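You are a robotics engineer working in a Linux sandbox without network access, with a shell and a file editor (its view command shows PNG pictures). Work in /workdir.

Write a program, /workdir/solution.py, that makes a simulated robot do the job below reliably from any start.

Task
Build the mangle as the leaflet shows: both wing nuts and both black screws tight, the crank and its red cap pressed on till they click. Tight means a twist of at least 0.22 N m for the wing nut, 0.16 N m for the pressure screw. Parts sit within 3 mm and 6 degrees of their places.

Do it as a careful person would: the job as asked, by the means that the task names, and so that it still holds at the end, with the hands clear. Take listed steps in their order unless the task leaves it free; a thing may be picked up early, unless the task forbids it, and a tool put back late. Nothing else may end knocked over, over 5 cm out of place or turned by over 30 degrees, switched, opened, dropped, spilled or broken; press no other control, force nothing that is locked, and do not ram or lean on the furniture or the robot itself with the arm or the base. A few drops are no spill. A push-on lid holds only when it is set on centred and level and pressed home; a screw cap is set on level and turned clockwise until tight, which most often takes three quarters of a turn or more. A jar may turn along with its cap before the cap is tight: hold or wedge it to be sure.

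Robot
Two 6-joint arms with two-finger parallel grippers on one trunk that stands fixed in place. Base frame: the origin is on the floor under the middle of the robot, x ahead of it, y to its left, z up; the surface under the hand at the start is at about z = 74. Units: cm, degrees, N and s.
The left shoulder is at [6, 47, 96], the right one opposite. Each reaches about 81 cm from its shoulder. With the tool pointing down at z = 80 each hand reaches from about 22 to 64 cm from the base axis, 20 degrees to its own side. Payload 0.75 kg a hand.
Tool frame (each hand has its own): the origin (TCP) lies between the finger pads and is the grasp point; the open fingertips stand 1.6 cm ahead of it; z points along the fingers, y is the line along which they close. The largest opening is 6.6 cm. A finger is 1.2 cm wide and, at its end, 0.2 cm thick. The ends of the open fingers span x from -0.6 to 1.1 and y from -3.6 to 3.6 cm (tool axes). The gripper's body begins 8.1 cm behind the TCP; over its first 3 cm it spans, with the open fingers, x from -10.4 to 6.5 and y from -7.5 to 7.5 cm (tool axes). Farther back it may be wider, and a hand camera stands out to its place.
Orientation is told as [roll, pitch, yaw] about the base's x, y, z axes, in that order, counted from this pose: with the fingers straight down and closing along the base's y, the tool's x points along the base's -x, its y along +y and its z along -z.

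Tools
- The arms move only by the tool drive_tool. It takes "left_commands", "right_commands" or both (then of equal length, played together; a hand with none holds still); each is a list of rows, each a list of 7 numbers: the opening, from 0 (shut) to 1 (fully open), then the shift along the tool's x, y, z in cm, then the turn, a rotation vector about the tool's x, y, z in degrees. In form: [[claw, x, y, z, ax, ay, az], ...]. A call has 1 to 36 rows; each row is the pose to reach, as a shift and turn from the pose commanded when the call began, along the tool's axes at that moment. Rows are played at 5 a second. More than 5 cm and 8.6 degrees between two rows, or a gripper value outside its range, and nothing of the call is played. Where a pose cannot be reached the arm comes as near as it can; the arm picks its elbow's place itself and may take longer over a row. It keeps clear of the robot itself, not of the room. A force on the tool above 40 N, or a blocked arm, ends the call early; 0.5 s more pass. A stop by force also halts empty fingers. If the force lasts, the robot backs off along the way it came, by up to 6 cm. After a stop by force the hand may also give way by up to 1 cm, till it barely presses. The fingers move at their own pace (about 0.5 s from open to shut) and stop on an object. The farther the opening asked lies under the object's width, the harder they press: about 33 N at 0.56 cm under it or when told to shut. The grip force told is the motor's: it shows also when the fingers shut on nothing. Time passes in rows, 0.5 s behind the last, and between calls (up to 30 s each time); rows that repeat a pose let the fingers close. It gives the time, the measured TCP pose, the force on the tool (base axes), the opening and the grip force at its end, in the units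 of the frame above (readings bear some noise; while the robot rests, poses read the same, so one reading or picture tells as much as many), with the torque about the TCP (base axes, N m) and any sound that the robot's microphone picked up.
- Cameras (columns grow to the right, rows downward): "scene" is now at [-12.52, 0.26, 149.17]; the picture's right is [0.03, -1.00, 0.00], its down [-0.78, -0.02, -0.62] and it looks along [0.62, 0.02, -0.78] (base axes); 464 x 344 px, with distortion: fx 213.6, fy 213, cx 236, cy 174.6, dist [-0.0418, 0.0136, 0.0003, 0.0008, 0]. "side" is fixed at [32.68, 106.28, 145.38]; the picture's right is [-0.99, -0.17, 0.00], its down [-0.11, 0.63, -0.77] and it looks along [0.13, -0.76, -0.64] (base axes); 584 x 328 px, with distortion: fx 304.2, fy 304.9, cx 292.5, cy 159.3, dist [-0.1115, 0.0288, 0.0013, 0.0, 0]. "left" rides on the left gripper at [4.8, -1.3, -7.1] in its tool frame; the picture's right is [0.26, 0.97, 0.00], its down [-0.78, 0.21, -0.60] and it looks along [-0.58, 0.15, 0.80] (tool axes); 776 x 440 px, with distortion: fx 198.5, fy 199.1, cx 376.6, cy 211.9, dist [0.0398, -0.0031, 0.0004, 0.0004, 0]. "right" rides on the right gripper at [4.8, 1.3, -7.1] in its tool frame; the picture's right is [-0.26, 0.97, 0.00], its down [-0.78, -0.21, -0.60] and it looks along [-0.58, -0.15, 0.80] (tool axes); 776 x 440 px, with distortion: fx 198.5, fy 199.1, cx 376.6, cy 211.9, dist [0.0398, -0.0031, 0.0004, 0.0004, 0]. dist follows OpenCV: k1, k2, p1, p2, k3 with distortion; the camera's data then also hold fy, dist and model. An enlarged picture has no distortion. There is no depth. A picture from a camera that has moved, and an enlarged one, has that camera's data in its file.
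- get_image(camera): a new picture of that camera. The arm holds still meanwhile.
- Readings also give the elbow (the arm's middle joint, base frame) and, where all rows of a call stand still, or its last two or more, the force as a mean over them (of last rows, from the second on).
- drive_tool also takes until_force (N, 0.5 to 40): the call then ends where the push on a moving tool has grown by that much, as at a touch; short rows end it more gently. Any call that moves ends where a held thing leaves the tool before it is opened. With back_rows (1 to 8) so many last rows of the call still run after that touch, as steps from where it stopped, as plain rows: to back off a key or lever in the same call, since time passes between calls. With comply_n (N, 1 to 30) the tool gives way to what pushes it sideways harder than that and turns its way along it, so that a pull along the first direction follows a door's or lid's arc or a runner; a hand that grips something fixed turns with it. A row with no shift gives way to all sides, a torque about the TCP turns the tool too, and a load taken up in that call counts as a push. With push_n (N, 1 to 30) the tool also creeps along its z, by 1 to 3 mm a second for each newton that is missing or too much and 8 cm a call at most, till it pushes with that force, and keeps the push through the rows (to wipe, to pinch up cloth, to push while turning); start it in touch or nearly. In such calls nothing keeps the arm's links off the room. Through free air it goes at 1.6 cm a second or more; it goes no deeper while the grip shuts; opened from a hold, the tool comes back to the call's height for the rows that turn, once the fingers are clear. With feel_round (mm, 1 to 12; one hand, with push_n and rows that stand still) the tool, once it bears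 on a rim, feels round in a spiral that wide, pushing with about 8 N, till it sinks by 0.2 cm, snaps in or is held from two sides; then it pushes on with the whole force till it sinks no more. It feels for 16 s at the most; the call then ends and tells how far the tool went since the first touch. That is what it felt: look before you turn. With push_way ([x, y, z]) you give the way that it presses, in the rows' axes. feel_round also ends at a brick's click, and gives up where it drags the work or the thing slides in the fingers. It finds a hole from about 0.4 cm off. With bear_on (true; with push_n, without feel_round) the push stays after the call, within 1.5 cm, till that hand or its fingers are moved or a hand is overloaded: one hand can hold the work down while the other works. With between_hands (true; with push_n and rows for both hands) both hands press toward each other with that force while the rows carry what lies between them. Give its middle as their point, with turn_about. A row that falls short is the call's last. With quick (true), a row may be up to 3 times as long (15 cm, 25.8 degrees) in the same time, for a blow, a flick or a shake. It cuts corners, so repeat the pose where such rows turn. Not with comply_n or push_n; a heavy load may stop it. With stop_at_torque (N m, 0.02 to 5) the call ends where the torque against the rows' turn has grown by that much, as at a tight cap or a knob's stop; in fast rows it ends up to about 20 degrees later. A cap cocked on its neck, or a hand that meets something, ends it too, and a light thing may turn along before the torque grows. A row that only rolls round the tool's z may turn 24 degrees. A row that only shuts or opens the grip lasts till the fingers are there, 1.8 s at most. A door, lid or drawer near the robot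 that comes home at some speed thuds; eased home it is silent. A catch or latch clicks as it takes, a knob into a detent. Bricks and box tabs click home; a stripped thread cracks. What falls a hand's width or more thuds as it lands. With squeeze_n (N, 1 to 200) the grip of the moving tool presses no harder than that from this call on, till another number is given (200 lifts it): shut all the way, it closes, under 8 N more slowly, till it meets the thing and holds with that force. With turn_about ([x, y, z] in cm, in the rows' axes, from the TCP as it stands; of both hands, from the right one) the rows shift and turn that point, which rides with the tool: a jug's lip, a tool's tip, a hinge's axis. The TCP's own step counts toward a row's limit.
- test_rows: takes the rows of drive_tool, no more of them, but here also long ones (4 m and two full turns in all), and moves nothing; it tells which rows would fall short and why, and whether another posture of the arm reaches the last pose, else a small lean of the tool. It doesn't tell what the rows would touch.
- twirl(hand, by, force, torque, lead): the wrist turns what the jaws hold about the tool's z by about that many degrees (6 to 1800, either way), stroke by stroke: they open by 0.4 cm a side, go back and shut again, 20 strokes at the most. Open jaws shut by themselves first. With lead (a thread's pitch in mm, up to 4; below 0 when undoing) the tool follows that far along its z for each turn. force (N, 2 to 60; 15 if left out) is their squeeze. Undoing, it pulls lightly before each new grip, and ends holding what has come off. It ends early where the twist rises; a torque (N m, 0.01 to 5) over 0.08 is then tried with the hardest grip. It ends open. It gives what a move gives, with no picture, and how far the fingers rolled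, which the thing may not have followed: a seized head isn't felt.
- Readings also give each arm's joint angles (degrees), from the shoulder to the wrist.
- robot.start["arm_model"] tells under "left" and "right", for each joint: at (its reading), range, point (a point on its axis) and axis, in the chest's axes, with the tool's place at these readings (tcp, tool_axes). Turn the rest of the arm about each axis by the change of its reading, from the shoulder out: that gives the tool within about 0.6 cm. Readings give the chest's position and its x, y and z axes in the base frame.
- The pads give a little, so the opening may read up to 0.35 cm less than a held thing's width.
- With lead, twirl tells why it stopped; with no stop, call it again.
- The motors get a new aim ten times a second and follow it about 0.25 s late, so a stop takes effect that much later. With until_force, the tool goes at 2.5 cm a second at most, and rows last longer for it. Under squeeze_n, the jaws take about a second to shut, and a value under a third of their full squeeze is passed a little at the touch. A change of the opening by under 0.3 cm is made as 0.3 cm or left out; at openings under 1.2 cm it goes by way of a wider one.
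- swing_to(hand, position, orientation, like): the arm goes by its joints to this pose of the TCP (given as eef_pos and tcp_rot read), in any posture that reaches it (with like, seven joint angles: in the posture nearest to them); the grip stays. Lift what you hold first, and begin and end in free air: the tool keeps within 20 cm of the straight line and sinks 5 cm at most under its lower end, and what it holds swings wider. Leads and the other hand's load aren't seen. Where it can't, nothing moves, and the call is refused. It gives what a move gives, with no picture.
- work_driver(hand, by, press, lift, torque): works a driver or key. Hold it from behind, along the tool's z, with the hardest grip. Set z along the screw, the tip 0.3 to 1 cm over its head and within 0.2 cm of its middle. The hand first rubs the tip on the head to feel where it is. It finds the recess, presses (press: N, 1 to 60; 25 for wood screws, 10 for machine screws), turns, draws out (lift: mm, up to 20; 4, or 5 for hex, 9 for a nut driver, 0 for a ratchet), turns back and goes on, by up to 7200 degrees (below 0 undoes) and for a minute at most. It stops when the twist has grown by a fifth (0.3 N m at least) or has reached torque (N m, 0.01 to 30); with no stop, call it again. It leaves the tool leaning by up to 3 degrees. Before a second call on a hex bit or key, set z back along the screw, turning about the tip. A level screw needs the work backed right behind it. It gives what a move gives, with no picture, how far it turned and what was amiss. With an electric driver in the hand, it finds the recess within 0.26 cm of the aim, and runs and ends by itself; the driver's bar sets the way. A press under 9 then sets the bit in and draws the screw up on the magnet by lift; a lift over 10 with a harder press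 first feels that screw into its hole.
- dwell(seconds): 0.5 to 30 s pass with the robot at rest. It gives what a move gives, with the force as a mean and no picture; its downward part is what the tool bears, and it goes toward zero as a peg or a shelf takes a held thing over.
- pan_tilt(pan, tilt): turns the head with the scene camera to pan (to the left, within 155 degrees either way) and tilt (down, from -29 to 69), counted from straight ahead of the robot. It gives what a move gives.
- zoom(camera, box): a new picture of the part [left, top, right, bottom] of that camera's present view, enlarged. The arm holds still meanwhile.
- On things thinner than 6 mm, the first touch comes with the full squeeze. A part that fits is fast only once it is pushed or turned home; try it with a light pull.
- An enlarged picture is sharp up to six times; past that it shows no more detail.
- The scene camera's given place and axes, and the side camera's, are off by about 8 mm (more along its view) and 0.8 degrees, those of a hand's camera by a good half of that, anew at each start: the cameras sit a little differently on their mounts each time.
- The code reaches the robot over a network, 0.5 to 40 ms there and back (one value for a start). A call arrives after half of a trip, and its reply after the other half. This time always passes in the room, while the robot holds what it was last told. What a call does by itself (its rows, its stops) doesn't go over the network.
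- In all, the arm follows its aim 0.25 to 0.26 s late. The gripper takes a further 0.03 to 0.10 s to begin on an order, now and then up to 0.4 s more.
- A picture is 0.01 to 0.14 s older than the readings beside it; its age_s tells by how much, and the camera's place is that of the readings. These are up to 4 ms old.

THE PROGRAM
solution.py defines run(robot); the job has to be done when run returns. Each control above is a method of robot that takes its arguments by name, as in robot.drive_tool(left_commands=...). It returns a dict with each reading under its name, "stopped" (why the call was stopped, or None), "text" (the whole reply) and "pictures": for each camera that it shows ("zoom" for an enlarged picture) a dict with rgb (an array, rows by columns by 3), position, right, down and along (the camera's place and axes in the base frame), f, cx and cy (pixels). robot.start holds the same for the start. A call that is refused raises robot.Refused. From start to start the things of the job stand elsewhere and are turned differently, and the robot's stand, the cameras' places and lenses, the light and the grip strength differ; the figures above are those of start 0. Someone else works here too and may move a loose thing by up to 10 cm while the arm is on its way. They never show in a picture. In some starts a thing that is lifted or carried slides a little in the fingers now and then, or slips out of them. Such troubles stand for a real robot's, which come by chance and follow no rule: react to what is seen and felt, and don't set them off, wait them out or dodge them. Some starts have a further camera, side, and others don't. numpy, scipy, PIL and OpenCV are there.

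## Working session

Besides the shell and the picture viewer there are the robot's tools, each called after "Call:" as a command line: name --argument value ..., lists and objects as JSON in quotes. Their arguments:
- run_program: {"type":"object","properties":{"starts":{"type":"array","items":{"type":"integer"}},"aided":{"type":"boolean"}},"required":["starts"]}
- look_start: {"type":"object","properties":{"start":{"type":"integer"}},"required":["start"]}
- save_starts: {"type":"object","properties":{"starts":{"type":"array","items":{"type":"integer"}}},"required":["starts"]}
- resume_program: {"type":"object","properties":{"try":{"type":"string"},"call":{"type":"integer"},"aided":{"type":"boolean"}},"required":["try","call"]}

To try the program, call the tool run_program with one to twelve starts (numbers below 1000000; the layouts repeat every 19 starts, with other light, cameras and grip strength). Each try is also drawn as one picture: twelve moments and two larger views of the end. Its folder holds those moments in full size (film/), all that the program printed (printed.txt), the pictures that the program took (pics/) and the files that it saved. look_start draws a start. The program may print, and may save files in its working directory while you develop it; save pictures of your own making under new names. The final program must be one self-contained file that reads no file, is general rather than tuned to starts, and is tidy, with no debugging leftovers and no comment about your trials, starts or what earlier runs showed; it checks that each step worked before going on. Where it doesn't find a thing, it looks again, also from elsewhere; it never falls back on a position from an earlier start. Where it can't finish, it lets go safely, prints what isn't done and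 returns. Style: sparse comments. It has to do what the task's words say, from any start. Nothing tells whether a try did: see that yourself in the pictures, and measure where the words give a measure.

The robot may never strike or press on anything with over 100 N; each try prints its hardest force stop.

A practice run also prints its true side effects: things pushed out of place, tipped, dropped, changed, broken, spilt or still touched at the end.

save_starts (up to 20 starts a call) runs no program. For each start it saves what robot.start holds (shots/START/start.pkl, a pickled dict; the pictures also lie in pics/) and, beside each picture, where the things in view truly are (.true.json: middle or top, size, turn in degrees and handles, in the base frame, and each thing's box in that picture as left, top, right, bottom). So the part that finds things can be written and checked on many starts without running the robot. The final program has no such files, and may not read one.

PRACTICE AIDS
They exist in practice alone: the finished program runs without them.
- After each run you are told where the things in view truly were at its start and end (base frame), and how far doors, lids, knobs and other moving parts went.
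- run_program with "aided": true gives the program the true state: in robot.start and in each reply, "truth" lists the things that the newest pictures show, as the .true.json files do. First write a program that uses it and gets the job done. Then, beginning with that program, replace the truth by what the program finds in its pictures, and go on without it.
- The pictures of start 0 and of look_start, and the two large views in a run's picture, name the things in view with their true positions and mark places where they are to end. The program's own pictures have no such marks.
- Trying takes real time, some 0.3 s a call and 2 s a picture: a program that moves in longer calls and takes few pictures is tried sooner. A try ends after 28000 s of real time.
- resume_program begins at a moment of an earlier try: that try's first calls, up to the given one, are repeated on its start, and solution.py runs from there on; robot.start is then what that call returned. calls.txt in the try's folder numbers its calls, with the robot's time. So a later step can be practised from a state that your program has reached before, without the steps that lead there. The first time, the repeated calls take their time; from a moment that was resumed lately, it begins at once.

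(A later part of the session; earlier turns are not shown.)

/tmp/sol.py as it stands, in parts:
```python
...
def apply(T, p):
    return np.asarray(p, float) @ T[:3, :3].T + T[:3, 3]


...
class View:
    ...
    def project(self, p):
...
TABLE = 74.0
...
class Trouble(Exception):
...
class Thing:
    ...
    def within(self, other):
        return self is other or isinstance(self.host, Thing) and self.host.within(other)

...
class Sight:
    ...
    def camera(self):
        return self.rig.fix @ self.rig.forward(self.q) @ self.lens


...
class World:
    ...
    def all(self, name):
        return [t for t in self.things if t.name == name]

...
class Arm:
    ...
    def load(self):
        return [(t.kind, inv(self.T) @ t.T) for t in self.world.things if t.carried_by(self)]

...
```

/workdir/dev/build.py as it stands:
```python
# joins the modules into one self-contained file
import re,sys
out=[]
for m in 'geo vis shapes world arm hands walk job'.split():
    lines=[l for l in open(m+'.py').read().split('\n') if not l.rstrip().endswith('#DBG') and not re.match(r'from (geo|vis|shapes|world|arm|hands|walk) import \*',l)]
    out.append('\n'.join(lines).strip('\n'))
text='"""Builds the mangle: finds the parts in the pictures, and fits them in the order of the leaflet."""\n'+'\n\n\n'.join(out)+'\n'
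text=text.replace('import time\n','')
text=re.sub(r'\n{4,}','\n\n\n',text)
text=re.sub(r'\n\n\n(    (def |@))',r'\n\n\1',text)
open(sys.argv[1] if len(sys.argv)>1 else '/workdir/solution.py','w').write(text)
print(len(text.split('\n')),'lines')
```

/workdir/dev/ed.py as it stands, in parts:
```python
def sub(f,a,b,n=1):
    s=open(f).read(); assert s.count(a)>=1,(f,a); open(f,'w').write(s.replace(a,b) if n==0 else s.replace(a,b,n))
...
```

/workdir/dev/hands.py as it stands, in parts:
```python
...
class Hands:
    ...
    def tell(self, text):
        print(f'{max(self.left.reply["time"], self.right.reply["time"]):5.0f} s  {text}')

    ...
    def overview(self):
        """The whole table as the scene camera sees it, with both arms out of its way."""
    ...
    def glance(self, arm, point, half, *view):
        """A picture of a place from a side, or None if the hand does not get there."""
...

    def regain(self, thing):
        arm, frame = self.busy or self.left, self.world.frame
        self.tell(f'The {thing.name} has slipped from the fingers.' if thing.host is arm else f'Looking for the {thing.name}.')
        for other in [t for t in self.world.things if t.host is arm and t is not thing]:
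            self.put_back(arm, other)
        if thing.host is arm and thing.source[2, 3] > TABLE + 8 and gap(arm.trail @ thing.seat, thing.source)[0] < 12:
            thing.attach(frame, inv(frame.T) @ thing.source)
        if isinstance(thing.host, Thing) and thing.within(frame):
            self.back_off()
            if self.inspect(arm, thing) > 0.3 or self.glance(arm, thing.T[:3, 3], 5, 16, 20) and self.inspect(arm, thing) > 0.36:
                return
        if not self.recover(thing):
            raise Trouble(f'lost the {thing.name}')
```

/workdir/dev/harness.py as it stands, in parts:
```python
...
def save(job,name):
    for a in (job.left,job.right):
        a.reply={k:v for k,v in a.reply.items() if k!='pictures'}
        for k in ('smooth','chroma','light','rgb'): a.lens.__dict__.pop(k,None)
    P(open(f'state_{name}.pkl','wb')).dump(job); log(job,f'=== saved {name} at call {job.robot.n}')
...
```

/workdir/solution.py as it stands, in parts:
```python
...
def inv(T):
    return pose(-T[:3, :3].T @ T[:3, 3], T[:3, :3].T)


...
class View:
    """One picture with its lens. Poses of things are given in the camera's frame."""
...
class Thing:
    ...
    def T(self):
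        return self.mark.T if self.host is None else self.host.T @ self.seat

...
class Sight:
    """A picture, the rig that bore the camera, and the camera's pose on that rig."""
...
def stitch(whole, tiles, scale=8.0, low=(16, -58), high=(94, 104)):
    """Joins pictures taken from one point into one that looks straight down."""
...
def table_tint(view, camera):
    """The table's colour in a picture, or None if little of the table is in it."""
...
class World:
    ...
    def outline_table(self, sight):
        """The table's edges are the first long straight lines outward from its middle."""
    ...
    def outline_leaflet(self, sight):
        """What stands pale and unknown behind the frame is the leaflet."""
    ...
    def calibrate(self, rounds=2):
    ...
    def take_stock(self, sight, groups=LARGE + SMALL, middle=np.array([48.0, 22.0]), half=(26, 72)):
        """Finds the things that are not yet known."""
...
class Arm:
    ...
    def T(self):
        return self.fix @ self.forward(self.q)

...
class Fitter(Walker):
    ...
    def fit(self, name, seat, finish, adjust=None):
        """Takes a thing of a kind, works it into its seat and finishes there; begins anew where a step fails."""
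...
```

```bash
cd /workdir/dev; sed -n 180,283p world.py; sed -n 340,400p world.py; sed -n 672,746p hands.py; sed -n 779,830p hands.py; sed -n 38,47p job.py; sed -n 79,96p job.py; sed -n 214,248p job.py; sed -n 473,486p job.py; grep -n "def survey" -A45 hands.py
```

```text
    def inland(self, points):
        """How far points lie inside the table's edge, and outside the stretch that the leaflet hides."""
        points = np.atleast_2d(points)[:, :2]
        inside, outside = ((points @ planes[:, :2].T + planes[:, 2]).max(1) for planes in (self.top, self.hidden))
        return np.minimum(-inside, outside)

    def outline_leaflet(self, sight):
        """What stands pale and unknown behind the frame is the leaflet."""
        plan = Plan(sight.view, sight.camera, (52, 22), np.array([40, 82]), TABLE, 2, self.screens(sight))
        pale = (plan.like('table') < 0.5) & (plan.like('cream') + plan.like('white') > 0.7)
        points = np.argwhere(cv2.morphologyEx(pale.astype(np.uint8), cv2.MORPH_OPEN, np.ones((3, 3))))[:, ::-1]
        points = points / plan.scale + plan.corner
        local = apply(inv(self.frame.T), np.c_[points, np.zeros(len(points))])
        points = points[(local[:, 1] > 9) & (np.abs(points[:, 1] - self.frame.T[1, 3] * points[:, 0] / self.frame.T[0, 3]) < 32)]
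        if len(points) > 100:
            hull = ConvexHull(points)
            self.hidden = hull.equations - (0, 0, 1.0)
            columns = np.round(points[:, 1] / 1.5)
            self.backdrop = np.array([(points[columns == c, 0].min() + 0.5, 1.5 * c, TABLE + z)
                                      for c in np.unique(columns) for z in np.arange(0, 32, 1.5)])

    def leeway(self, sight, X, shift_sigma, yaw_sigma):
        """What is known beforehand of a thing that lies on the table at X in the camera's frame."""
        A = carry(inv(sight.lens @ X))
        J = sight.rig.rates(sight.q)
        up = carry(pose(R=(sight.camera @ X)[:3, :3].T))
        loose = up @ np.diag([shift_sigma, shift_sigma, 0.06, 0.2, 0.2, yaw_sigma]) ** 2 @ up.T
        return np.linalg.inv(A @ (J @ sight.rig.doubt @ J.T + SLOP) @ A.T + loose)

    def polish(self, sight, kind, T, others, spread_cm=0.6):
        """Fits the edges of a thing that lies near T."""
        X = inv(sight.camera) @ T
        prior = self.leeway(sight, X, spread_cm, 6 if kind.period or abs(T[2, 2]) < 0.99 else 0.5)
        reach = int(np.clip(spread_cm * sight.view.f[0] / apply(X, kind.shape.middle)[2], 4, 24))
        return refine(sight.view, kind.shape, X, prior, others, (reach, max(3, reach // 2), 3))

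    def track(self, sight, thing, prior, radius):
        """Fits a thing that is thought to be within radius (cm) of where it is believed to be."""
        X, view, others = inv(sight.camera) @ thing.T, sight.view, self.screens(sight, [thing, *thing.merged])
        pixels = radius * view.f[0] / max(np.linalg.norm(apply(X, thing.shape.middle)), 5)
        starts = [X] + ([T for _, T in slide(view, thing.shape, X, pixels, others, 3)] if pixels > 7 else [])
        reach = int(np.clip(pixels / 2, 6, 20))
        fits = [refine(view, thing.shape, T, prior, others, (reach, reach // 2 + 1, 3), X) for T in starts]
        return max(fits, key=lambda f: f.score * min(f.count, 0.7 * fits[0].count + 1))

    def find(self, sight, kind, middle, half, skip=(), yaws=None, rest=None):
        """The likeliest thing of a kind in a stretch of table: its score and its fit."""
        others, rest = self.screens(sight, skip), kind.rests[0] if rest is None else rest
        shape, half = kind.shape, np.broadcast_to(half, 2).astype(float)
        period = kind.period if abs(rest[2, 2]) > 0.99 else 360
        step = 0 if not period else 30 if kind.size < 2.5 else 15 if kind.size < 6 else 8
        angles = [0] if not period else np.arange(0, period, step) if yaws is None else yaws
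        centre = apply(rest, shape.middle)
        plan = Plan(sight.view, sight.camera, middle, half + 1.5 * kind.size + 3, centre[2], 8 if kind.size < 6 else 3, others)
        mass = cv2.GaussianBlur(plan.like(kind.colour) * plan.known, (0, 0), min(0.4 * kind.size, 2) * plan.scale)
        cells, found = np.ceil(half / 7).astype(int), []
        for cell in np.ndindex(*cells):
            at, reach = middle[:2] + half * ((2 * np.array(cell) + 1) / cells - 1), (half / cells).max()
            a, b = (np.maximum((at + k * reach - plan.corner) * plan.scale, 0).astype(int) for k in (-1, 1))
            if mass[a[1]:b[1] + 1, a[0]:b[0] + 1].max() > 0.1:
                poses = [flat(*at, 0, yaw) @ shift(-centre[0], -centre[1], 0) @ rest for yaw in angles]
                tries = sorted((plan.match(shape, T, reach) for T in poses), key=lambda m: -m[0])
                found += [m for m in tries[:3] if self.inland(m[1][:3, 3])[0] > 0]
        best = (0.0, None)
        for _, T in sorted(found, key=lambda m: -m[0])[:5]:
            poses = [pose(T[:3, 3], rot((0, 0, a * step)) @ T[:3, :3]) for a in ((-0.33, 0, 0.33) if step else (0,))]
            fill, T = max((plan.match(shape, P, 0.3 * kind.size + 0.5) for P in poses), key=lambda m: m[0])
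            fit = self.polish(sight, kind, T, others, 0.3 + 0.03 * kind.size)
            fit.fill, fit.rest = fill, rest
            score = math.sqrt(max(fill, 0) * fit.score)
            if score > best[0]:
                best = (score, fit)
        return best

    def touches(self, thing, T):
        return cKDTree(self.cloud(self.parts_of(thing))).query(apply(T, thing.kind.cloud))[0].min() < 0.9

    def search(self, sights, thing, middle, half):
        """Looks for a thing however it lies, on the table or on another, and takes the best match as its place; gives the score."""
        kind, own, found = thing.kind, self.parts_of(thing), []
        lifts = (0, 1.7, BRACKET_TOP + 0.5) if thing.name == 'board' else (0, 1.7)
        for sight, lift, rest in product(sights, lifts, kind.rests):
            score, fit = self.find(sight, kind, middle, half, own, rest=shift(0, 0, lift) @ rest)
            T = grounded(sight.camera @ fit.T, sight.camera[:3, 3], fit.rest) if fit else None
            if score > 0.27 and (not lift or thing.name != 'frame' and self.touches(thing, T)):
                tries = [self.find(other, kind, apply(T, kind.shape.middle), 0.4, own, [0], pose(T[2, 3] * EZ, T[:3, :3]))
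                         for other in sights if other is not sight] + [(score, fit)]
                value = sum(max(f.fill, 0) * f.score ** 2 * f.count for _, f in tries if f)
                found.append((value * (1 + 0.05 * (rest[2, 2] > 0.99) - 0.05 * (lift > 0)), max(s for s, _ in tries), T))
        _, score, T = max(found, key=lambda f: f[0], default=(0, 0.0, thing.T))
        self.values = sorted(((round(v), round(float(T[2, 2]), 2), round(float(T[2, 3]) - 74, 1)) for v, _, T in found), reverse=True)[:5]  #DBG
        thing.lay(T @ turn(0, 0, 180) if thing.name == 'frame' and T[0, 1] < 0 else T)
        return score

    def find_bore(self, sights, cap):
        """The two ends of the cap look alike, but for the dark bore in one."""
        ends = (cap.T, cap.T @ shift(0, 0, cap.kind.high[2]) @ turn(180, 0, 0))
        sight, n = min(product(sights, (0, 1)), key=lambda pair: unit((inv(ends[pair[1]]) @ pair[0].camera)[:3, 3])[2])
        X = self.polish(sight, cap.kind, ends[n], self.screens(sight, [cap])).T
        bore, rim = (np.median(ndimage.map_coordinates(sight.view.light, sight.view.project(apply(X, ring(0, 0, 0, r))).T[::-1], order=1))
                     for r in (0.3, 0.87))
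        self.values = (round(bore - rim, 2), n)  #DBG
        cap.lay(ends[n if bore < rim - 0.25 else 1 - n])

    def note(self, sight, thing, fit):
        """Records a sighting of a thing on the table, and betters the calibration with all sightings."""
        X = sight.lens @ fit.T
        A = carry(inv(X))
        ray = np.r_[inv(fit.T)[:3, 3], 0, 0, 0] * (0.002 + 0.015 / thing.kind.size)
        cover = np.linalg.inv(fit.info / 6 + np.eye(6) * 1e-3) + A @ SLOP @ A.T + np.outer(ray, ray)
        self.sightings.append((sight.rig, sight.q, X, A, np.linalg.inv(cover), thing.mark))

    def sighted(self, mark):
        return any(s[5] is mark for s in self.sightings)

    def calibrate(self, rounds=2):
        rigs, marks = ({id(s[k]): s[k] for s in self.sightings} for k in (0, 5))
        sizes = [len(r.sigmas) for r in rigs.values()] + [3] * len(marks)
        where = {key: np.arange(a, a + n) for key, a, n in zip([*rigs, *marks], np.cumsum([0] + sizes), sizes)}
        for _ in range(rounds):
            H, g = np.eye(sum(sizes)) * 1e-3, np.zeros(sum(sizes))
            for key, rig in rigs.items():
                H[where[key], where[key]] += 1 / rig.sigmas ** 2
                g[where[key]] -= rig.errors / rig.sigmas ** 2
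            for rig, q, X, A, W, mark in self.sightings:
                r = untwist(inv(mark.T) @ rig.forward(q) @ X)
                across = carry(pose(R=mark.T[:3, :3].T))[:, [0, 1, 5]]
                J, i = np.c_[A @ rig.rates(q), -across], np.r_[where[id(rig)], where[id(mark)]]
                JW = J.T @ W / math.sqrt(1 + r @ W @ r / 16)
                H[np.ix_(i, i)] += JW @ J
                g[i] -= JW @ r
            doubt = np.linalg.inv(H)
            x = doubt @ g
            for key, rig in rigs.items():
                rig.errors, rig.doubt = rig.errors + x[where[key]], doubt[np.ix_(where[key], where[key])]
            for key, mark in marks.items():
                dx, dy, yaw = x[where[key]]
                mark.T = pose(mark.T[:3, 3] + (dx, dy, 0), rot((0, 0, yaw)) @ mark.T[:3, :3])

    def take_stock(self, sight, groups=LARGE + SMALL, middle=np.array([48.0, 22.0]), half=(26, 72)):
        """Finds the things that are not yet known."""
        for group in groups:
            while True:
                names = [n for n in group if len(self.all(n)) < KINDS[n].count]
                tries = [(*self.find(sight, KINDS[n], middle, half), n) for n in names if n != 'drive roller']
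                for blue in self.all('blue roller') if names == ['drive roller'] else []:
                    yaws = yaw_of(blue.T) + np.array([0, 180])
                    tries = [(*self.find(sight, KINDS[names[0]], apply(blue.T, (0, k * 7.5, 0)), 2, yaws=yaws), names[0])
                             for k in (1, -1)]
                score, fit, name = max(tries, key=lambda t: t[0], default=(0, None, None))
                if score < 0.3:
                    break
                self.add(sight, name, fit)

    def add(self, sight, name, fit):
        T = grounded(sight.camera @ fit.T, sight.camera[:3, 3], fit.rest)
        if name == 'frame' and T[0, 1] < 0:
            T, fit.T, fit.info = T @ turn(0, 0, 180), fit.T @ turn(0, 0, 180), carry(turn(0, 0, 180)) @ fit.info @ carry(turn(0, 0, 180))
        thing = Thing(name, T)
        self.things.append(thing)
        self.note(sight, thing, fit)
        if name == 'block':
            for k in (1, -1):
                self.things.append(Thing('screw', T))
                self.things[-1].attach(thing, shift(k * SCREW_X, 0, SCREW_REST))
        self.log(f'drag {thing.name} {arm.side} {way} {along} lean {angle(T[:3, 2], -EZ):.0f} {(arm.T - T)[:3, 3] - way} f {arm.force}')  #DBG
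        arm.line(self.above(arm, arm.T, 3.0))
        thing.lay(pose(0.8 * way) @ thing.T)
        if not self.examine(arm, thing):
            raise Lost

    def shift_thing(self, thing, usable, **wishes):
        """Moves a thing to another place on the table; where it may not have come to lie as planned, looks at it."""
        def action():
            if isinstance(thing.host, Arm):
                self.put_back(thing.host, thing)
            plan = thing.name == 'board' and thing.T[2, 2] < -0.9 and not thing.perched and self.plan_overturn(thing)
            if plan:
                self.log(f'overturn {plan[0].side} {plan[3][:3, 3]}')  #DBG
                return self.overturn(thing, *plan)
            plan = self.plan_shift(thing, usable, **wishes)
            if plan is None:
                return self.drag(thing)
            arm, G, opening, place = plan
            self.log(f'shift {thing.name} by {arm.side} to {np.round(place[:2, 3])} {yaw_of(place):.0f} lean {angle((thing.T @ G)[:3, 2], -EZ):.0f} tilt {angle(thing.T[:3, 2], EZ):.0f} to {angle(place[:3, 2], EZ):.0f} span {widths(thing.name, thing.T, thing.T @ G, [0])[0]:.1f} {span(thing.name, G):.1f}')  #DBG
            sure = min(thing.T[2, 2], place[2, 2]) > 0.99 and steady(thing.name, thing.T, G)
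            done = self.take(arm, thing, G, opening) and self.set_down(arm, thing, place, opening)
            if not sure and thing.mark and (thing.kind.size < 6 or thing.name == 'board' and done) and not self.examine(arm, thing):
                raise Lost
            return done
        self.persist(thing, action, 'move')

    def bring(self, thing, wanted):
        """Shifts a thing till its fitter can take it with one of the wanted grasps; gives those it can."""
        for _ in range(12):
            found = self.options(self.fitter(thing), thing, wanted)
            if found:
                return found
            self.shift_thing(thing, lambda place: self.options(self.fitter(thing), thing, wanted, place, True))
        raise Trouble(f'the {thing.name} could not be brought within reach')

    def examine(self, arm, thing):
        """Finds how a thing lies near its known place, from above and from the side that the frame leaves free."""
        world, middle, sights = self.world, apply(thing.T, thing.shape.middle), []
        x, y, _ = apply(inv(world.frame.T), middle)
        free = yaw_of(world.frame.T) + math.degrees(math.atan2(-y, -x * (abs(x) > 10))) if 1 < math.hypot(x, y) < 25 else None
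        board = thing.name == 'board'
        for views in [[(0, 0, None)], [(40, 0, free), (40, 90, None)]] + [[(5, 80, None)], [(5, -80, None)]] * board:
            tries = (self.glance(arm, middle, thing.kind.size + 4.5 + 4 * board, thing.kind.size + 13 + 3 * board, *view) for view in views)
            sights += islice(filter(None, tries), 1)
        if not sights:
            return False
        score = world.search(sights[::2] if board else sights, thing, middle, 2.5)
        for sight in sights:  #DBG
            self.log(f'search {thing.name} {score:.2f} {thing.T[:3, 3]} {thing.T[2, :3]} {world.values}', sight, [thing])  #DBG
        if score > 0.33 and thing.name == 'cap':
            world.find_bore(sights, thing)
            self.log(f'bore {world.values}')  #DBG
        if board:
            score = world.find_perch(sights, thing)
            self.log(f'search perch {score:.2f} {thing.T[:3, 3]} {thing.T[2, :3]}', sights[0], [thing])  #DBG
            if score > 0.45:
                self.side_up(arm, thing)
            return score > 0.45
        if score > 0.33 and thing.name != 'frame' and world.touches(thing, thing.T):
            world.find_perch(sights[:1], thing)
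            self.log(f'search perch {thing.T[:3, 3]} {thing.T[2, :3]}', sights[0], [thing])  #DBG
        return score > 0.33

    def recover(self, thing):
        """Looks for a thing that has left the hand or its place: nearby, then all over the table."""
        world, arm = self.world, self.busy or self.left
        where = arm.trail if thing.carried_by(arm) else thing.T
        thing.lay(flat(*where[:2, 3], thing.kind.rests[0][2, 3], yaw_of(thing.T)))
        last = thing.T[:3, 3]
        self.log(f'recover {thing.name} near {last}')  #DBG
        if arm.opening < OPEN - 0.5:
            arm.grip(min(arm.opening + 1.0, OPEN))
        for place, view in self.lookouts(thing, last):
            arm = min((self.left, self.right), key=lambda a: np.linalg.norm(place - a.chain.base) - 15 * (a is arm))
            raise Trouble(f'lost the {thing.name}')


class Fitter(Walker):
    def loose(self, name):
        """The nearest thing of a kind that is not yet built in."""
        things = [t for t in self.world.all(name) if not t.within(self.world.frame)]
        if not things:
            raise Trouble(f'no {name} to be found')
        return min(things, key=lambda t: np.linalg.norm(t.T[:3, 3] - self.left.chain.base))

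    def fetch(self, thing, seat, rehearse=False):
        """Takes a thing in a way that suits its seat; gives the seat for this grasp, or None if the grasp failed."""
        arm, seatings = self.fitter(thing), self.seatings(thing, seat)
        if not seatings:
            raise Trouble(f'no way to put in the {thing.name}')
        best = max(s[0] for s in seatings)
        seatings = [s for s in seatings if s[0] > best - 2.0]
        takes = self.bring(thing, list({id(s[1]): s[1] for s in seatings}.values()))
        _, G, opening, spin, height = max(((value + s[0], G, opening, *s[2:]) for value, G, opening in takes
                                           for s in seatings if s[1] is G), key=lambda option: option[0])
        seat = replace(seat, T=seat.T @ turn(0, 0, spin), drop=height)
        self.log(f'fetch {thing.name} lean {angle(G[:3, 2], -EZ):.0f} height {height:.1f}')  #DBG
        if rehearse:
            self.use(arm)
            arm.travel(self.hovering(self.world.frame.T @ seat.T @ G, seat), 4.0)
            self.locate(arm)
        return seat if self.take(arm, thing, G, opening) else None

    def fit(self, name, seat, finish, adjust=None):
        """Takes a thing of a kind, works it into its seat and finishes there; begins anew where a step fails."""
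        self.clear_round(name, seat.home)
        frame, thing, plan = self.world.frame, self.loose(name), None
        arm, plain = self.fitter(thing), name not in ('wing nut', 'crank', 'cap')

        def action():
            nonlocal plan
            if plain and plan and not thing.carried_by(arm) and gap(thing.T, frame.T @ plan.home)[0] < 1.5:
                self.use(arm)
                arm.travel(self.hovering(frame.T @ plan.T @ thing.grasp, replace(plan, hover=plan.hover + 2)))
                thing.attach(frame, plan.home)
                if self.seated(arm, thing, plan):
                    return True
            if plan is None or not thing.carried_by(arm):
                plan = self.fetch(thing, seat, seat.aside and name != 'cap')
                if plan is None:
                    return False
                plan = adjust(thing, plan) if adjust else plan
            try:
                goal = None
                with suppress(Barred):
                    goal = self.thread(arm, thing, plan)
                if goal is not None:
                    return finish(arm, thing, plan, goal)
            except Lost as lost:
                if lost.args or thing.host is not arm or gap(arm.trail @ thing.seat, frame.T @ plan.T)[0] > plan.hover + 1:
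                    raise
                self.tell(f'The {name} has slipped from the fingers at its seat.')
                self.release(arm, thing, plan.home)
                return self.seated(arm, thing, plan) and plain
            self.put_back(arm, thing)
            return False
        self.persist(thing, action, 'put in')

    def put_nuts(self):
        frame = self.world.frame

        def adjust(nut, seat):
            yaw = yaw_of(inv(frame.T) @ self.rolled(self.aim(nut, seat.T), -90) @ nut.seat)
            return replace(seat, T=flat(*seat.T[:3, 3], yaw))

        def finish(arm, nut, seat, goal):
            arm.line(raised(goal, 0.45), 0.25, False)
            self.tighten(nut, seat.T[:3, 3])
            return True
        for k in SIDES:
            self.fit('wing nut', Seat(shift(k * WALL_X, k * STUD_Y, BAR_TOP), STUD_TOP - BAR_TOP, 5.0, play=(0.45, 0.45), bite=0.7), finish, adjust)

178:    def survey(self):
179-        world, whole = self.world, self.overview()
180-        world.outline_table(whole)
181-        world.take_stock(whole, LARGE)
182-        if not world.all('frame'):
183-            raise Trouble('the frame is not to be seen')
184-        world.calibrate()
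185-        world.outline_leaflet(whole)
186-        world.take_stock(whole, SMALL)
187-        world.calibrate()
188-        self.log('survey', whole, world.things)  #DBG
189-        middle = apply(world.frame.T, (0, 0, 6))
190-        small = np.mean([t.T[:3, 3] for t in world.things if t.kind.size < 6] or [middle], axis=0)
191-        for arm, aims in ((self.right, (0.6 * middle + 0.4 * small, small, 0.3 * middle + 0.7 * small)),
192-                          (self.left, (middle + (0, 12, 0), middle, middle))):
193-            best = 0.0
194-            for aim, roll, lean in zip(aims, (0, 70, -70), (35, 15, 45)):
195-                self.face(arm, aim, 30, lean, roll)
196-                sight = arm.look()
197-                fit = find_mount(sight.view, inv(arm.told_mount), arm.opening)
198-                if fit.score > best:
199-                    best, arm.mount = fit.score, inv(fit.T)
200-                if arm.tint is None:
201-                    arm.tint = table_tint(sight.view, sight.camera)
202-                sight.view.balance(arm.tint)
203-                sight.lens, sight.screens = arm.mount, fingers(inv(arm.mount), arm.opening)
204-                self.register(sight, world.things)
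205-                world.take_stock(sight, middle=aim, half=22)
206-                self.log(f'calibrate {arm.side} mount {fit.score:.2f} {np.round(arm.errors, 1)}', sight, world.things)  #DBG
207-        world.outline_table(whole)
208-        world.outline_leaflet(whole)
209-
210-    def face(self, arm, point, distance, lean=30, roll=0, bearing=None):
211-        """Points the hand's camera at a place, from as near to the asked side as the arm can."""
212-        self.use(arm)
213-        if bearing is None:
214-            bearing = math.degrees(math.atan2(*(point - arm.chain.base)[1::-1]))
215-        cloud = self.world.cloud(arm=arm)
216-        for more, farther in ((m, f) for f in (0, 6, 12, 20) for m in (0, 10, 20, 30)):
217-            T = upright(*point, bearing, min(lean + more, 60)) @ turn(0, 0, roll) @ shift(-2.5, 0, 7 - distance - farther)
218-            if arm.solve(T, slack=2) is not None and arm.room(T, cloud, OPEN, arm.load()).min() > 3:
219-                return arm.travel(T, OPEN)
220-        raise Trouble('no place to look from')
221-
222-    def glance(self, arm, point, half, *view):
223-        """A picture of a place from a side, or None if the hand does not get there."""
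```

```bash
cd /workdir; python - <<'E'
import json,glob,numpy as np,os
from PIL import Image,ImageDraw
fs=sorted(glob.glob('runs/085_start230/pics/*.json'),key=lambda f:int(os.path.basename(f).split('_')[0]))
for f in fs:
    n=int(os.path.basename(f).split('_')[0])
    if n<60 or 660<n<702:
        d=json.load(open(f)); p=np.array(d['position']); a=np.array(d['along'])
        print(os.path.basename(f), p.round(0), (p+a*(75-p[2])/a[2]).round(0), round(d.get('f',0)))
ids=[f[:-5]+'.png' for f in fs if 680<int(os.path.basename(f).split('_')[0])<712][-9:]
W=Image.new('RGB',(1260,960))
for i,f in enumerate(ids):
    im=Image.open(f).convert('RGB'); im.thumbnail((420,320)); ImageDraw.Draw(im).text((3,3),os.path.basename(f),fill='red'); W.paste(im,(i%3*420,i//3*320))
W.save('pics/a.png')
E
```

```text
000_left.json [ 26.  16. 112.] [52. 23. 75.] 198
000_scene.json [-12.   1. 150.] [65. 13. 75.] 199
000_side.json [ 49. -63. 154.] [31.  9. 75.] 345
000_right.json [ 29. -10. 111.] [ 54. -17.  75.] 198
008_scene.json [-13.   2. 149.] [43. 16. 75.] 199
009_zoom.json [-13.   2. 149.] [43. 16. 75.] 808
010_zoom.json [-13.   2. 149.] [43. 16. 75.] 897
011_zoom.json [-13.   2. 149.] [43. 16. 75.] 965
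012_zoom.json [-13.   2. 149.] [43. 16. 75.] 919
013_zoom.json [-13.   2. 149.] [43. 16. 75.] 897
014_zoom.json [-13.   2. 149.] [43. 16. 75.] 1022
015_zoom.json [-13.   2. 149.] [43. 16. 75.] 1102
016_zoom.json [-13.   2. 149.] [43. 16. 75.] 1119
017_zoom.json [-13.   2. 149.] [43. 16. 75.] 1066
018_zoom.json [-13.   2. 149.] [43. 16. 75.] 1031
021_right.json [ 37.  -5. 101.] [92. 47. 75.] 198
023_right.json [ 35. -10. 103.] [ 58. -18.  75.] 198
026_right.json [ 33. -17.  96.] [41. 35. 75.] 198
030_left.json [ 36.  36. 103.] [118.  23.  75.] 198
033_left.json [ 46.  25. 109.] [ 58. -12.  75.] 198
036_left.json [ 35.  27. 102.] [76. 38. 75.] 198
039_zoom.json [34. 33. 94.] [37. 18. 75.] 291
050_left.json [41. 78. 86.] [50. 80. 75.] 198
059_zoom.json [ 46. -37.  85.] [ 58. -12.  75.] 459
```

View /workdir/pics/a.png

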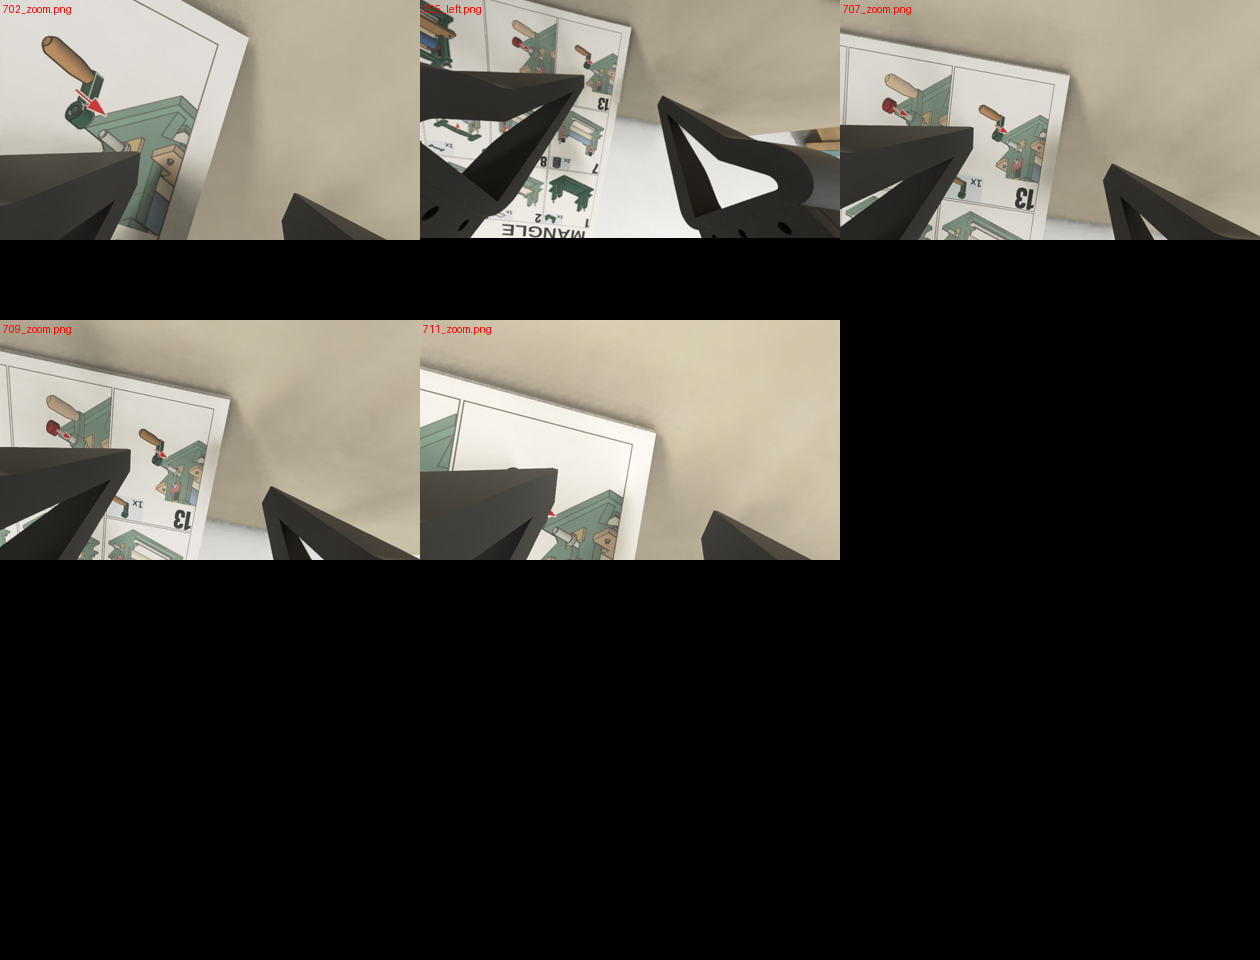

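```bash
cd /workdir/dev; grep -n "def overview" -A26 hands.py; grep -n "def persist" -A22 hands.py; sed -n 135,146p world.py; sed -n 385,393p job.py; sed -n 656,700p job.py; grep -n "^class View" -A22 vis.py; cat ../runs/085_start230/pics/008_scene.json | head -c 600; grep -n "^SMALL\|^LARGE" *.py; head -20 ../runs/085_start230/calls.txt
```

```text
160:    def overview(self):
161-        """The whole table as the scene camera sees it, with both arms out of its way."""
162-        for arm in sorted((self.left, self.right), key=lambda a: a is not self.busy):
163-            self.stand_aside(arm, far=True)
164-        self.robot.pan_tilt(pan=14, tilt=52)
165-        whole = View(self.robot.get_image(camera='scene')['pictures']['scene'])
166-        tiles = []
167-        for near, far in ((21, 50), (45, 78)):
168-            for y in range(-38, 90, 30):
169-                uv = whole.project(apply(inv(whole.told), box(near, far, y - 18, y + 18, TABLE, TABLE + 2)))
170-                window = np.r_[np.maximum(uv.min(0), 0), np.minimum(uv.max(0), (whole.w, whole.h))]
171-                if (window[2:] - window[:2]).min() > 25:
172-                    tiles.append(View(self.robot.zoom(camera='scene', box=[int(v) for v in window])['pictures']['zoom']))
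173-        if self.scene_tint is None:
174-            self.scene_tint = table_tint(whole, whole.told)
175-        view = View(stitch(whole, tiles), self.scene_tint)
176-        return Sight(view, self.world.head, whole.told, inv(whole.told) @ view.told)
177-
178-    def survey(self):
179-        world, whole = self.world, self.overview()
180-        world.outline_table(whole)
181-        world.take_stock(whole, LARGE)
182-        if not world.all('frame'):
183-            raise Trouble('the frame is not to be seen')
184-        world.calibrate()
185-        world.outline_leaflet(whole)
186-        world.take_stock(whole, SMALL)
589:    def persist(self, thing, action, what):
590-        """Repeats an action till it works, with ever more varied plans, and looks for the thing whenever it is lost."""
591-        missing = []
592-        for attempt in range(12):
593-            self.unrest = 0.4 * min(max(attempt - 1, 0), 5)
594-            try:
595-                while missing:
596-                    self.regain(missing[-1])
597-                    missing.pop()
598-                if action():
599-                    self.unrest = 0.0
600-                    return
601-            except (Bump, Barred) as error:
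602-                self.log(f'note {error!r}')  #DBG
603-                self.back_off()
604-            except Lost as lost:
605-                gone = lost.args[0] if lost.args else thing
606-                missing = [t for t in missing if t is not gone] + [gone]
607-        raise Trouble(f'could not {what} the {thing.name}')
608-
609-    def plan_overturn(self, board):
610-        """The arm, grasp, opening, place and way down to it for turning a board back on its underside, or None."""
611-        cloud = self.world.cloud([board])

class World:
    def __init__(self):
        self.things, self.sightings = [], []
        self.head = Head()
        self.top, self.hidden, self.backdrop = None, np.array([[0, 0, 99.0]]), np.zeros((0, 3))

    def all(self, name):
        return [t for t in self.things if t.name == name]

    @property
    def frame(self):
    def prepare(self):
        frame, bar, pan = self.world.frame, self.loose('top bar'), self.loose('pan')
        ahead = state_of(frame.T) - (max(frame.T[0, 3] - 35, 0), 0, 0)
        self.park(bar, ahead)
        if not self.seatings(pan, PAN_SEAT):
            self.bring(pan, grasps('pan'))
            self.park(pan, ahead)
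            self.walk_frame()

def run(robot):
    job = Job(robot)
    for n, (step, name) in enumerate(STEPS):
        try:
            getattr(job, step)()
            job.tell(f'Done: {name}.')
        except Exception as trouble:
            print(f'Stopped ({trouble!r}). Not done: ' + ', '.join(what for _, what in STEPS[n:]) + '.')
            break
    else:
        print('The mangle is built.')
    job.withdraw()
115:class View:
116-    """One picture with its lens. Poses of things are given in the camera's frame."""
117-
118-    def __init__(self, picture, tint=None):
119-        self.rgb = np.ascontiguousarray(picture['rgb'])
120-        self.h, self.w = self.rgb.shape[:2]
121-        self.f = np.array([picture['f'], picture.get('fy', picture['f'])])
122-        self.c = np.array([picture['cx'], picture['cy']]) - 0.5
123-        self.dist = np.array(picture.get('dist', [0] * 5), float)
124-        u, _, vt = np.linalg.svd(np.c_[picture['right'], picture['down'], picture['along']])
125-        self.told = pose(picture['position'], u @ vt)
126-        self.smooth = cv2.GaussianBlur(self.rgb.astype(np.float32), (0, 0), 0.7)
127-        self._bearings, self._likes = {}, {}
128-        logs = np.log(self.smooth + 8)
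129-        self.chroma, self.light = logs[..., ::2] - logs[..., 1:2], logs.mean(2)
130-        if tint is not None:
131-            self.balance(tint)
132-
133-    def balance(self, tint):
134-        """Takes the table's colour and brightness in this picture as the measure for all others."""
135-        chroma, light = self.chroma[::4, ::4], self.light[::4, ::4]
136-        table = (np.abs(chroma - tint).max(2) < 0.05) & (light > 4.5)
137-        enough = table.mean() > 0.04
{"position": [-12.79, 1.96, 149.11], "right": [0.2407, -0.9706, 0.0], "down": [-0.7654, -0.1898, -0.615], "along": [0.5969, 0.148, -0.7885], "f": 198.8, "cx": 236.0, "cy": 174.6, "fy": 198.2, "dist": [-0.0418, 0.0136, 0.0003, 0.0008, 0], "model": "radial", "age_s": 0.097}world.py:9:LARGE = [['frame'], ['top bar'], ['blue roller'], ['pan'], ['drive roller']]
world.py:10:SMALL = [['board'], ['block'], ['crank'], ['red bearing'], ['cap'], ['brass bearing'], ['button'], ['spring', 'wing nut']]
1 5.0 s drive_tool
2 5.8 s swing_to
3 11.7 s drive_tool
4 12.5 s swing_to
5 13.6 s pan_tilt
6 13.6 s get_image
7 13.6 s zoom
8 13.7 s zoom
9 13.7 s zoom
10 13.7 s zoom
11 13.8 s zoom
12 13.8 s zoom
13 13.8 s zoom
14 13.9 s zoom
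15 13.9 s zoom
16 13.9 s zoom
17 32.6 s drive_tool
18 32.6 s get_image
19 36.6 s drive_tool
20 36.7 s get_image
```

```bash
cd /workdir; python - <<'E'
from PIL import Image
W=Image.new('RGB',(1552,880))
for i,n in enumerate(['021_right','026_right','030_left','036_left']):
    W.paste(Image.open(f'runs/085_start230/pics/{n}.png').convert('RGB'),(i%2*776,i//2*440))
W.resize((1164,660)).save('pics/a.png')
E
```

```text
(no output)
```

View /workdir/pics/a.png

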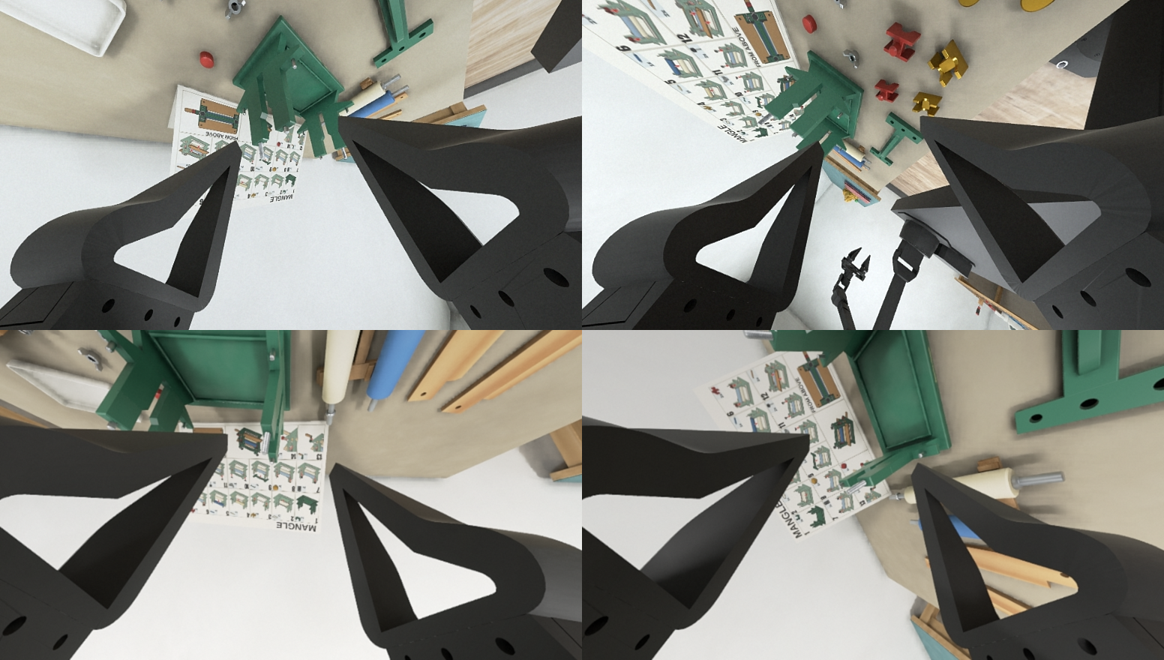

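```bash
cd /workdir/dev; cat > /tmp/ov.py <<'E'
import sys,json,glob,os,importlib.util,numpy as np
from PIL import Image
spec=importlib.util.spec_from_file_location('S',sys.argv[1]);S=importlib.util.module_from_spec(spec);sys.modules['S']=S;spec.loader.exec_module(S)
def pic(f):
    d=json.load(open(f)); d['rgb']=np.array(Image.open(f[:-5]+'.png').convert('RGB')); return d
for run in sys.argv[2:]:
    fs=sorted(glob.glob(f'/workdir/runs/{run}/pics/*.json'),key=lambda f:int(os.path.basename(f).split('_')[0]))
    fs=[f for f in fs if not os.path.basename(f).startswith('000')]
    i=[k for k,f in enumerate(fs) if 'scene' in f][0]
    whole=S.View(pic(fs[i])); tiles=[]
    for f in fs[i+1:]:
        if 'zoom' not in f: break
        tiles.append(S.View(pic(f)))
    w=S.World(); view=S.View(S.stitch(whole,tiles),S.table_tint(whole,whole.told))
    sight=S.Sight(view,w.head,whole.told,S.inv(whole.told)@view.told)
    w.outline_table(sight); w.take_stock(sight,S.LARGE); w.calibrate(); w.outline_leaflet(sight)
    add=w.add
    def logged(sight,name,fit):
        add(sight,name,fit); t=[t for t in w.things if t.name==name][-1]; p=t.T[:3,3]
        if name in('spring','wing nut','cap','button'): print(' ',name,p.round(1),'score %.2f'%np.sqrt(fit.fill*fit.score),'leaflet %.1f'%(w.hidden[:,:2]@p[:2]+w.hidden[:,2]).max())
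    w.add=logged; print(run); w.take_stock(sight,S.SMALL)
    print('  backdrop',w.backdrop[::22,:2].round(0).tolist()[::4])
    Image.fromarray(view.rgb).save(f'/tmp/ov_{run}.png')
E
time python /tmp/ov.py /workdir/solution.py 085_start230
```

```text
085_start230
  cap [58.5  0.9 74. ] score 0.94 leaflet 8.5
  button [ 35.3 -10.8  74. ] score 0.84 leaflet 31.7
  button [ 30.6 -12.   74. ] score 0.83 leaflet 36.4
  spring [45.9 -9.1 74. ] score 0.81 leaflet 21.1
  spring [ 29.5 -17.1  74. ] score 0.77 leaflet 37.5
  wing nut [48.5  1.8 74. ] score 0.56 leaflet 18.5
  wing nut [70.7 40.2 74. ] score 0.42 leaflet 4.3
  backdrop [[80.0, -3.0], [68.0, 3.0], [84.0, 9.0], [68.0, 15.0], [68.0, 21.0], [68.0, 27.0], [80.0, 33.0], [79.0, 39.0], [84.0, 45.0]]
real	0m13.368s
user	0m16.330s
sys	0m0.641s
```

```bash
cd /workdir/dev; cp world.py bak/world_085.py; cp job.py bak/job_085.py; cp hands.py bak/hands_085.py
PYTHONPATH=. python - <<'E'
from ed import *
sub('world.py','''            hull = ConvexHull(points)
            self.hidden = hull.equations - (0, 0, 1.0)
''','''            eye, foot = sight.camera[:2, 3], np.percentile(points[:, 0], 0.5)
            slopes = np.percentile((points[:, 1] - eye[1]) / (points[:, 0] - eye[0]), (1, 99))
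            corners = np.c_[(foot, foot), eye[1] + slopes * (foot - eye[0])]
            self.hidden = ConvexHull(np.r_[points, corners]).equations - (0, 0, 1.0)
''')
sub('job.py','''        things = [t for t in self.world.all(name) if not t.within(self.world.frame)]
        if not things:
            raise Trouble(f'no {name} to be found')
''','''        things = [t for t in self.world.all(name) if not t.within(self.world.frame)] or self.restock(name)
        if not things:
            raise Trouble(f'no {name} to be found')
''')
sub('hands.py','''    def regain(self, thing):
''','''    def restock(self, name):
        """Looks for things of a kind that the survey missed, with the head and then with the hands; gives the new ones."""
        world, known = self.world, len(self.world.all(name))
        groups = [['block' if name == 'screw' else name]]
        self.tell(f'Looking for the {name}.')
        world.take_stock(self.overview(), groups)
        for y, x in product((-20, 0, 20, 42, 64), (36, 54)):
            if len(world.all(name)) > known:
                break
            place = np.array([x, y, TABLE])
            sight = self.glance(self.right if y < 10 else self.left, place, 14, 24, 15, 0)
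            if sight:
                world.take_stock(sight, groups, place[:2], 12)
        return world.all(name)[known:]

    def regain(self, thing):
''')
E
python build.py /tmp/sol.py; grep -n "def glance" -A12 hands.py; grep -n "def tell" -A4 *.py; grep -n "import product\|product" /tmp/sol.py | head -2; grep -n "\.all(\|self.loose(" job.py walk.py hands.py | cut -c1-170
ls ../runs | grep "^08[05]\|^079" | tr '\n' ' '
export OMP_NUM_THREADS=1 OPENBLAS_NUM_THREADS=1
(python /tmp/ov.py /tmp/sol.py 085_start230 085_start228 085_start229 > /tmp/o1.txt 2>&1 &  python /tmp/ov.py /tmp/sol.py 085_start231 085_start232 $(ls ../runs | grep "^080" | head -1) > /tmp/o2.txt 2>&1; wait); grep -v "backdrop\|button" /tmp/o1.txt /tmp/o2.txt -h
```

```text
3186 lines
222:    def glance(self, arm, point, half, *view):
223-        """A picture of a place from a side, or None if the hand does not get there."""
224-        try:
225-            self.face(arm, point, *view)
226-            return arm.look(point, half)
227-        except Bump:
228-            self.back_off()
229-        except Trouble:
230-            pass
231-
232-    def register(self, sight, things):
233-        """Fits the things on the table that are well in view, the largest first, and learns from them."""
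234-        for thing in sorted((t for t in things if t.mark and t.name != 'rack'), key=lambda t: -len(t.kind.cloud)):
hands.py:146:    def tell(self, text):
hands.py-147-        print(f'{max(self.left.reply["time"], self.right.reply["time"]):5.0f} s  {text}')
hands.py-148-
hands.py-149-    def use(self, arm):
hands.py-150-        """Gives one arm the room above the table."""
5:from itertools import islice, product, takewhile
1065:        for sight, lift, rest in product(sights, lifts, kind.rests):
job.py:43:        things = [t for t in self.world.all(name) if not t.within(self.world.frame)] or self.restock(name)
job.py:131:        frame, roller, end = self.world.frame, self.world.all('drive roller')[0], (15.0, 0, 0)
job.py:140:        if (gap(inv(thing.seat), thing.grasp) < np.array([0.5, 7])).all():
job.py:217:        frame, thing, plan = self.world.frame, self.loose(name), None
job.py:386:        frame, bar, pan = self.world.frame, self.loose('top bar'), self.loose('pan')
job.py:396:        arm, frame, pan = self.left, self.world.frame, self.loose('pan')
job.py:471:        frame.shape, frame.merged = TOPPED_FRAME, self.world.all('top bar')
job.py:542:            screw = self.loose('screw')
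job.py:569:        button = max(self.world.all('button'), key=lambda b: k * b.seat[0, 3])
walk.py:105:            found = self.hindrances(state, 0.0 if (state == here).all() else 1.0)
walk.py:237:            if (goal == here).all():
hands.py:182:        if not world.all('frame'):
hands.py:428:        taken[tuple(cells[((cells >= 0) & (cells < size)).all(1)].T)] = False
hands.py:769:        world, known = self.world, len(self.world.all(name))
hands.py:774:            if len(world.all(name)) > known:
hands.py:780:        return world.all(name)[known:]
079_start195 079_start196 079_start197 079_start198 079_start199 079_start201 079_start202 079_start207 080_start209 080_start210 080_start212 080_start216 080_start218 080_start221 080_start222 080_start223 085_start228 085_start229 085_start230 085_start231 085_start232 085_start230
  cap [58.5  0.9 74. ] score 0.94 leaflet 8.5
  spring [45.9 -9.1 74. ] score 0.81 leaflet 21.1
  spring [ 29.5 -17.1  74. ] score 0.77 leaflet 37.5
  wing nut [48.5  1.8 74. ] score 0.56 leaflet 18.5
  wing nut [70.7 40.2 74. ] score 0.42 leaflet 0.5
085_start228
  cap [52.5 -0.3 74. ] score 0.95 leaflet 17.2
  spring [ 36.4 -17.8  74. ] score 0.79 leaflet 35.7
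  spring [ 39.3 -12.7  74. ] score 0.69 leaflet 32.0
  wing nut [50.  -4.6 74. ] score 0.51 leaflet 20.3
  wing nut [45.9 -1.3 74. ] score 0.48 leaflet 23.9
085_start229
  cap [55.7  1.4 74. ] score 0.94 leaflet 21.3
  spring [52.6 -9.5 74. ] score 0.82 leaflet 24.4
  spring [ 37.1 -17.9  74. ] score 0.75 leaflet 39.9
  wing nut [55.2  5.8 74. ] score 0.53 leaflet 21.8
  wing nut [48.2  1.7 74. ] score 0.53 leaflet 28.8
085_start231
  cap [55.6 -7.9 74. ] score 0.94 leaflet 8.3
  spring [ 33.5 -18.1  74. ] score 0.77 leaflet 31.7
  spring [ 29.  -16.9  74. ] score 0.76 leaflet 36.0
  wing nut [40.  -0.4 74. ] score 0.54 leaflet 23.0
  wing nut [40.5 -4.2 74. ] score 0.49 leaflet 22.6
085_start232
  cap [49.2  3.2 74. ] score 0.93 leaflet 20.8
  spring [45.5 -8.8 74. ] score 0.80 leaflet 24.5
  spring [ 41.  -14.3  74. ] score 0.76 leaflet 29.0
  wing nut [49.9 -1.  74. ] score 0.53 leaflet 20.1
  wing nut [57.3  4.7 74. ] score 0.49 leaflet 12.7
080_start209
  cap [53.3  0.5 74. ] score 0.94 leaflet 16.7
  spring [ 37.1 -17.   74. ] score 0.76 leaflet 36.8
  spring [ 40.  -11.8  74. ] score 0.68 leaflet 32.5
  wing nut [46.6 -0.5 74. ] score 0.51 leaflet 23.4
  wing nut [50.7 -3.8 74. ] score 0.47 leaflet 20.0
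```

```bash
cd /workdir/dev; cat >> /tmp/ov.py <<'E'
    import cv2
    im=view.rgb.copy(); g=np.mgrid[20:95:0.5,-55:100:0.5].reshape(2,-1).T
    d=(g@w.hidden[:,:2].T+w.hidden[:,2]).max(1); g=g[np.abs(d)<0.3]
    for u in view.project(S.apply(S.inv(sight.camera),np.c_[g,np.full(len(g),74.)])): cv2.circle(im,tuple(int(v) for v in u),1,(255,0,255),-1)
    for t in w.all('wing nut'):
        u=view.project(S.apply(S.inv(sight.camera),t.T[None,:3,3]))[0]; cv2.circle(im,tuple(int(v) for v in u),22,(0,0,255),2)
    Image.fromarray(im).save(f'/tmp/ov_{run}.png')
E
export OMP_NUM_THREADS=1 OPENBLAS_NUM_THREADS=1
python /tmp/ov.py /tmp/sol.py 085_start230 >/dev/null & python /tmp/ov.py /tmp/sol.py 085_start229 > /dev/null; wait
python - <<'E'
from PIL import Image
a=[Image.open(f'/tmp/ov_085_start{s}.png') for s in (230,229)]
W=Image.new('RGB',(a[0].width,a[0].height*2)); W.paste(a[0],(0,0)); W.paste(a[1],(0,a[0].height)); W.thumbnail((1300,1400)); W.save('/workdir/pics/a.png')
E
```

```text
(no output)
```

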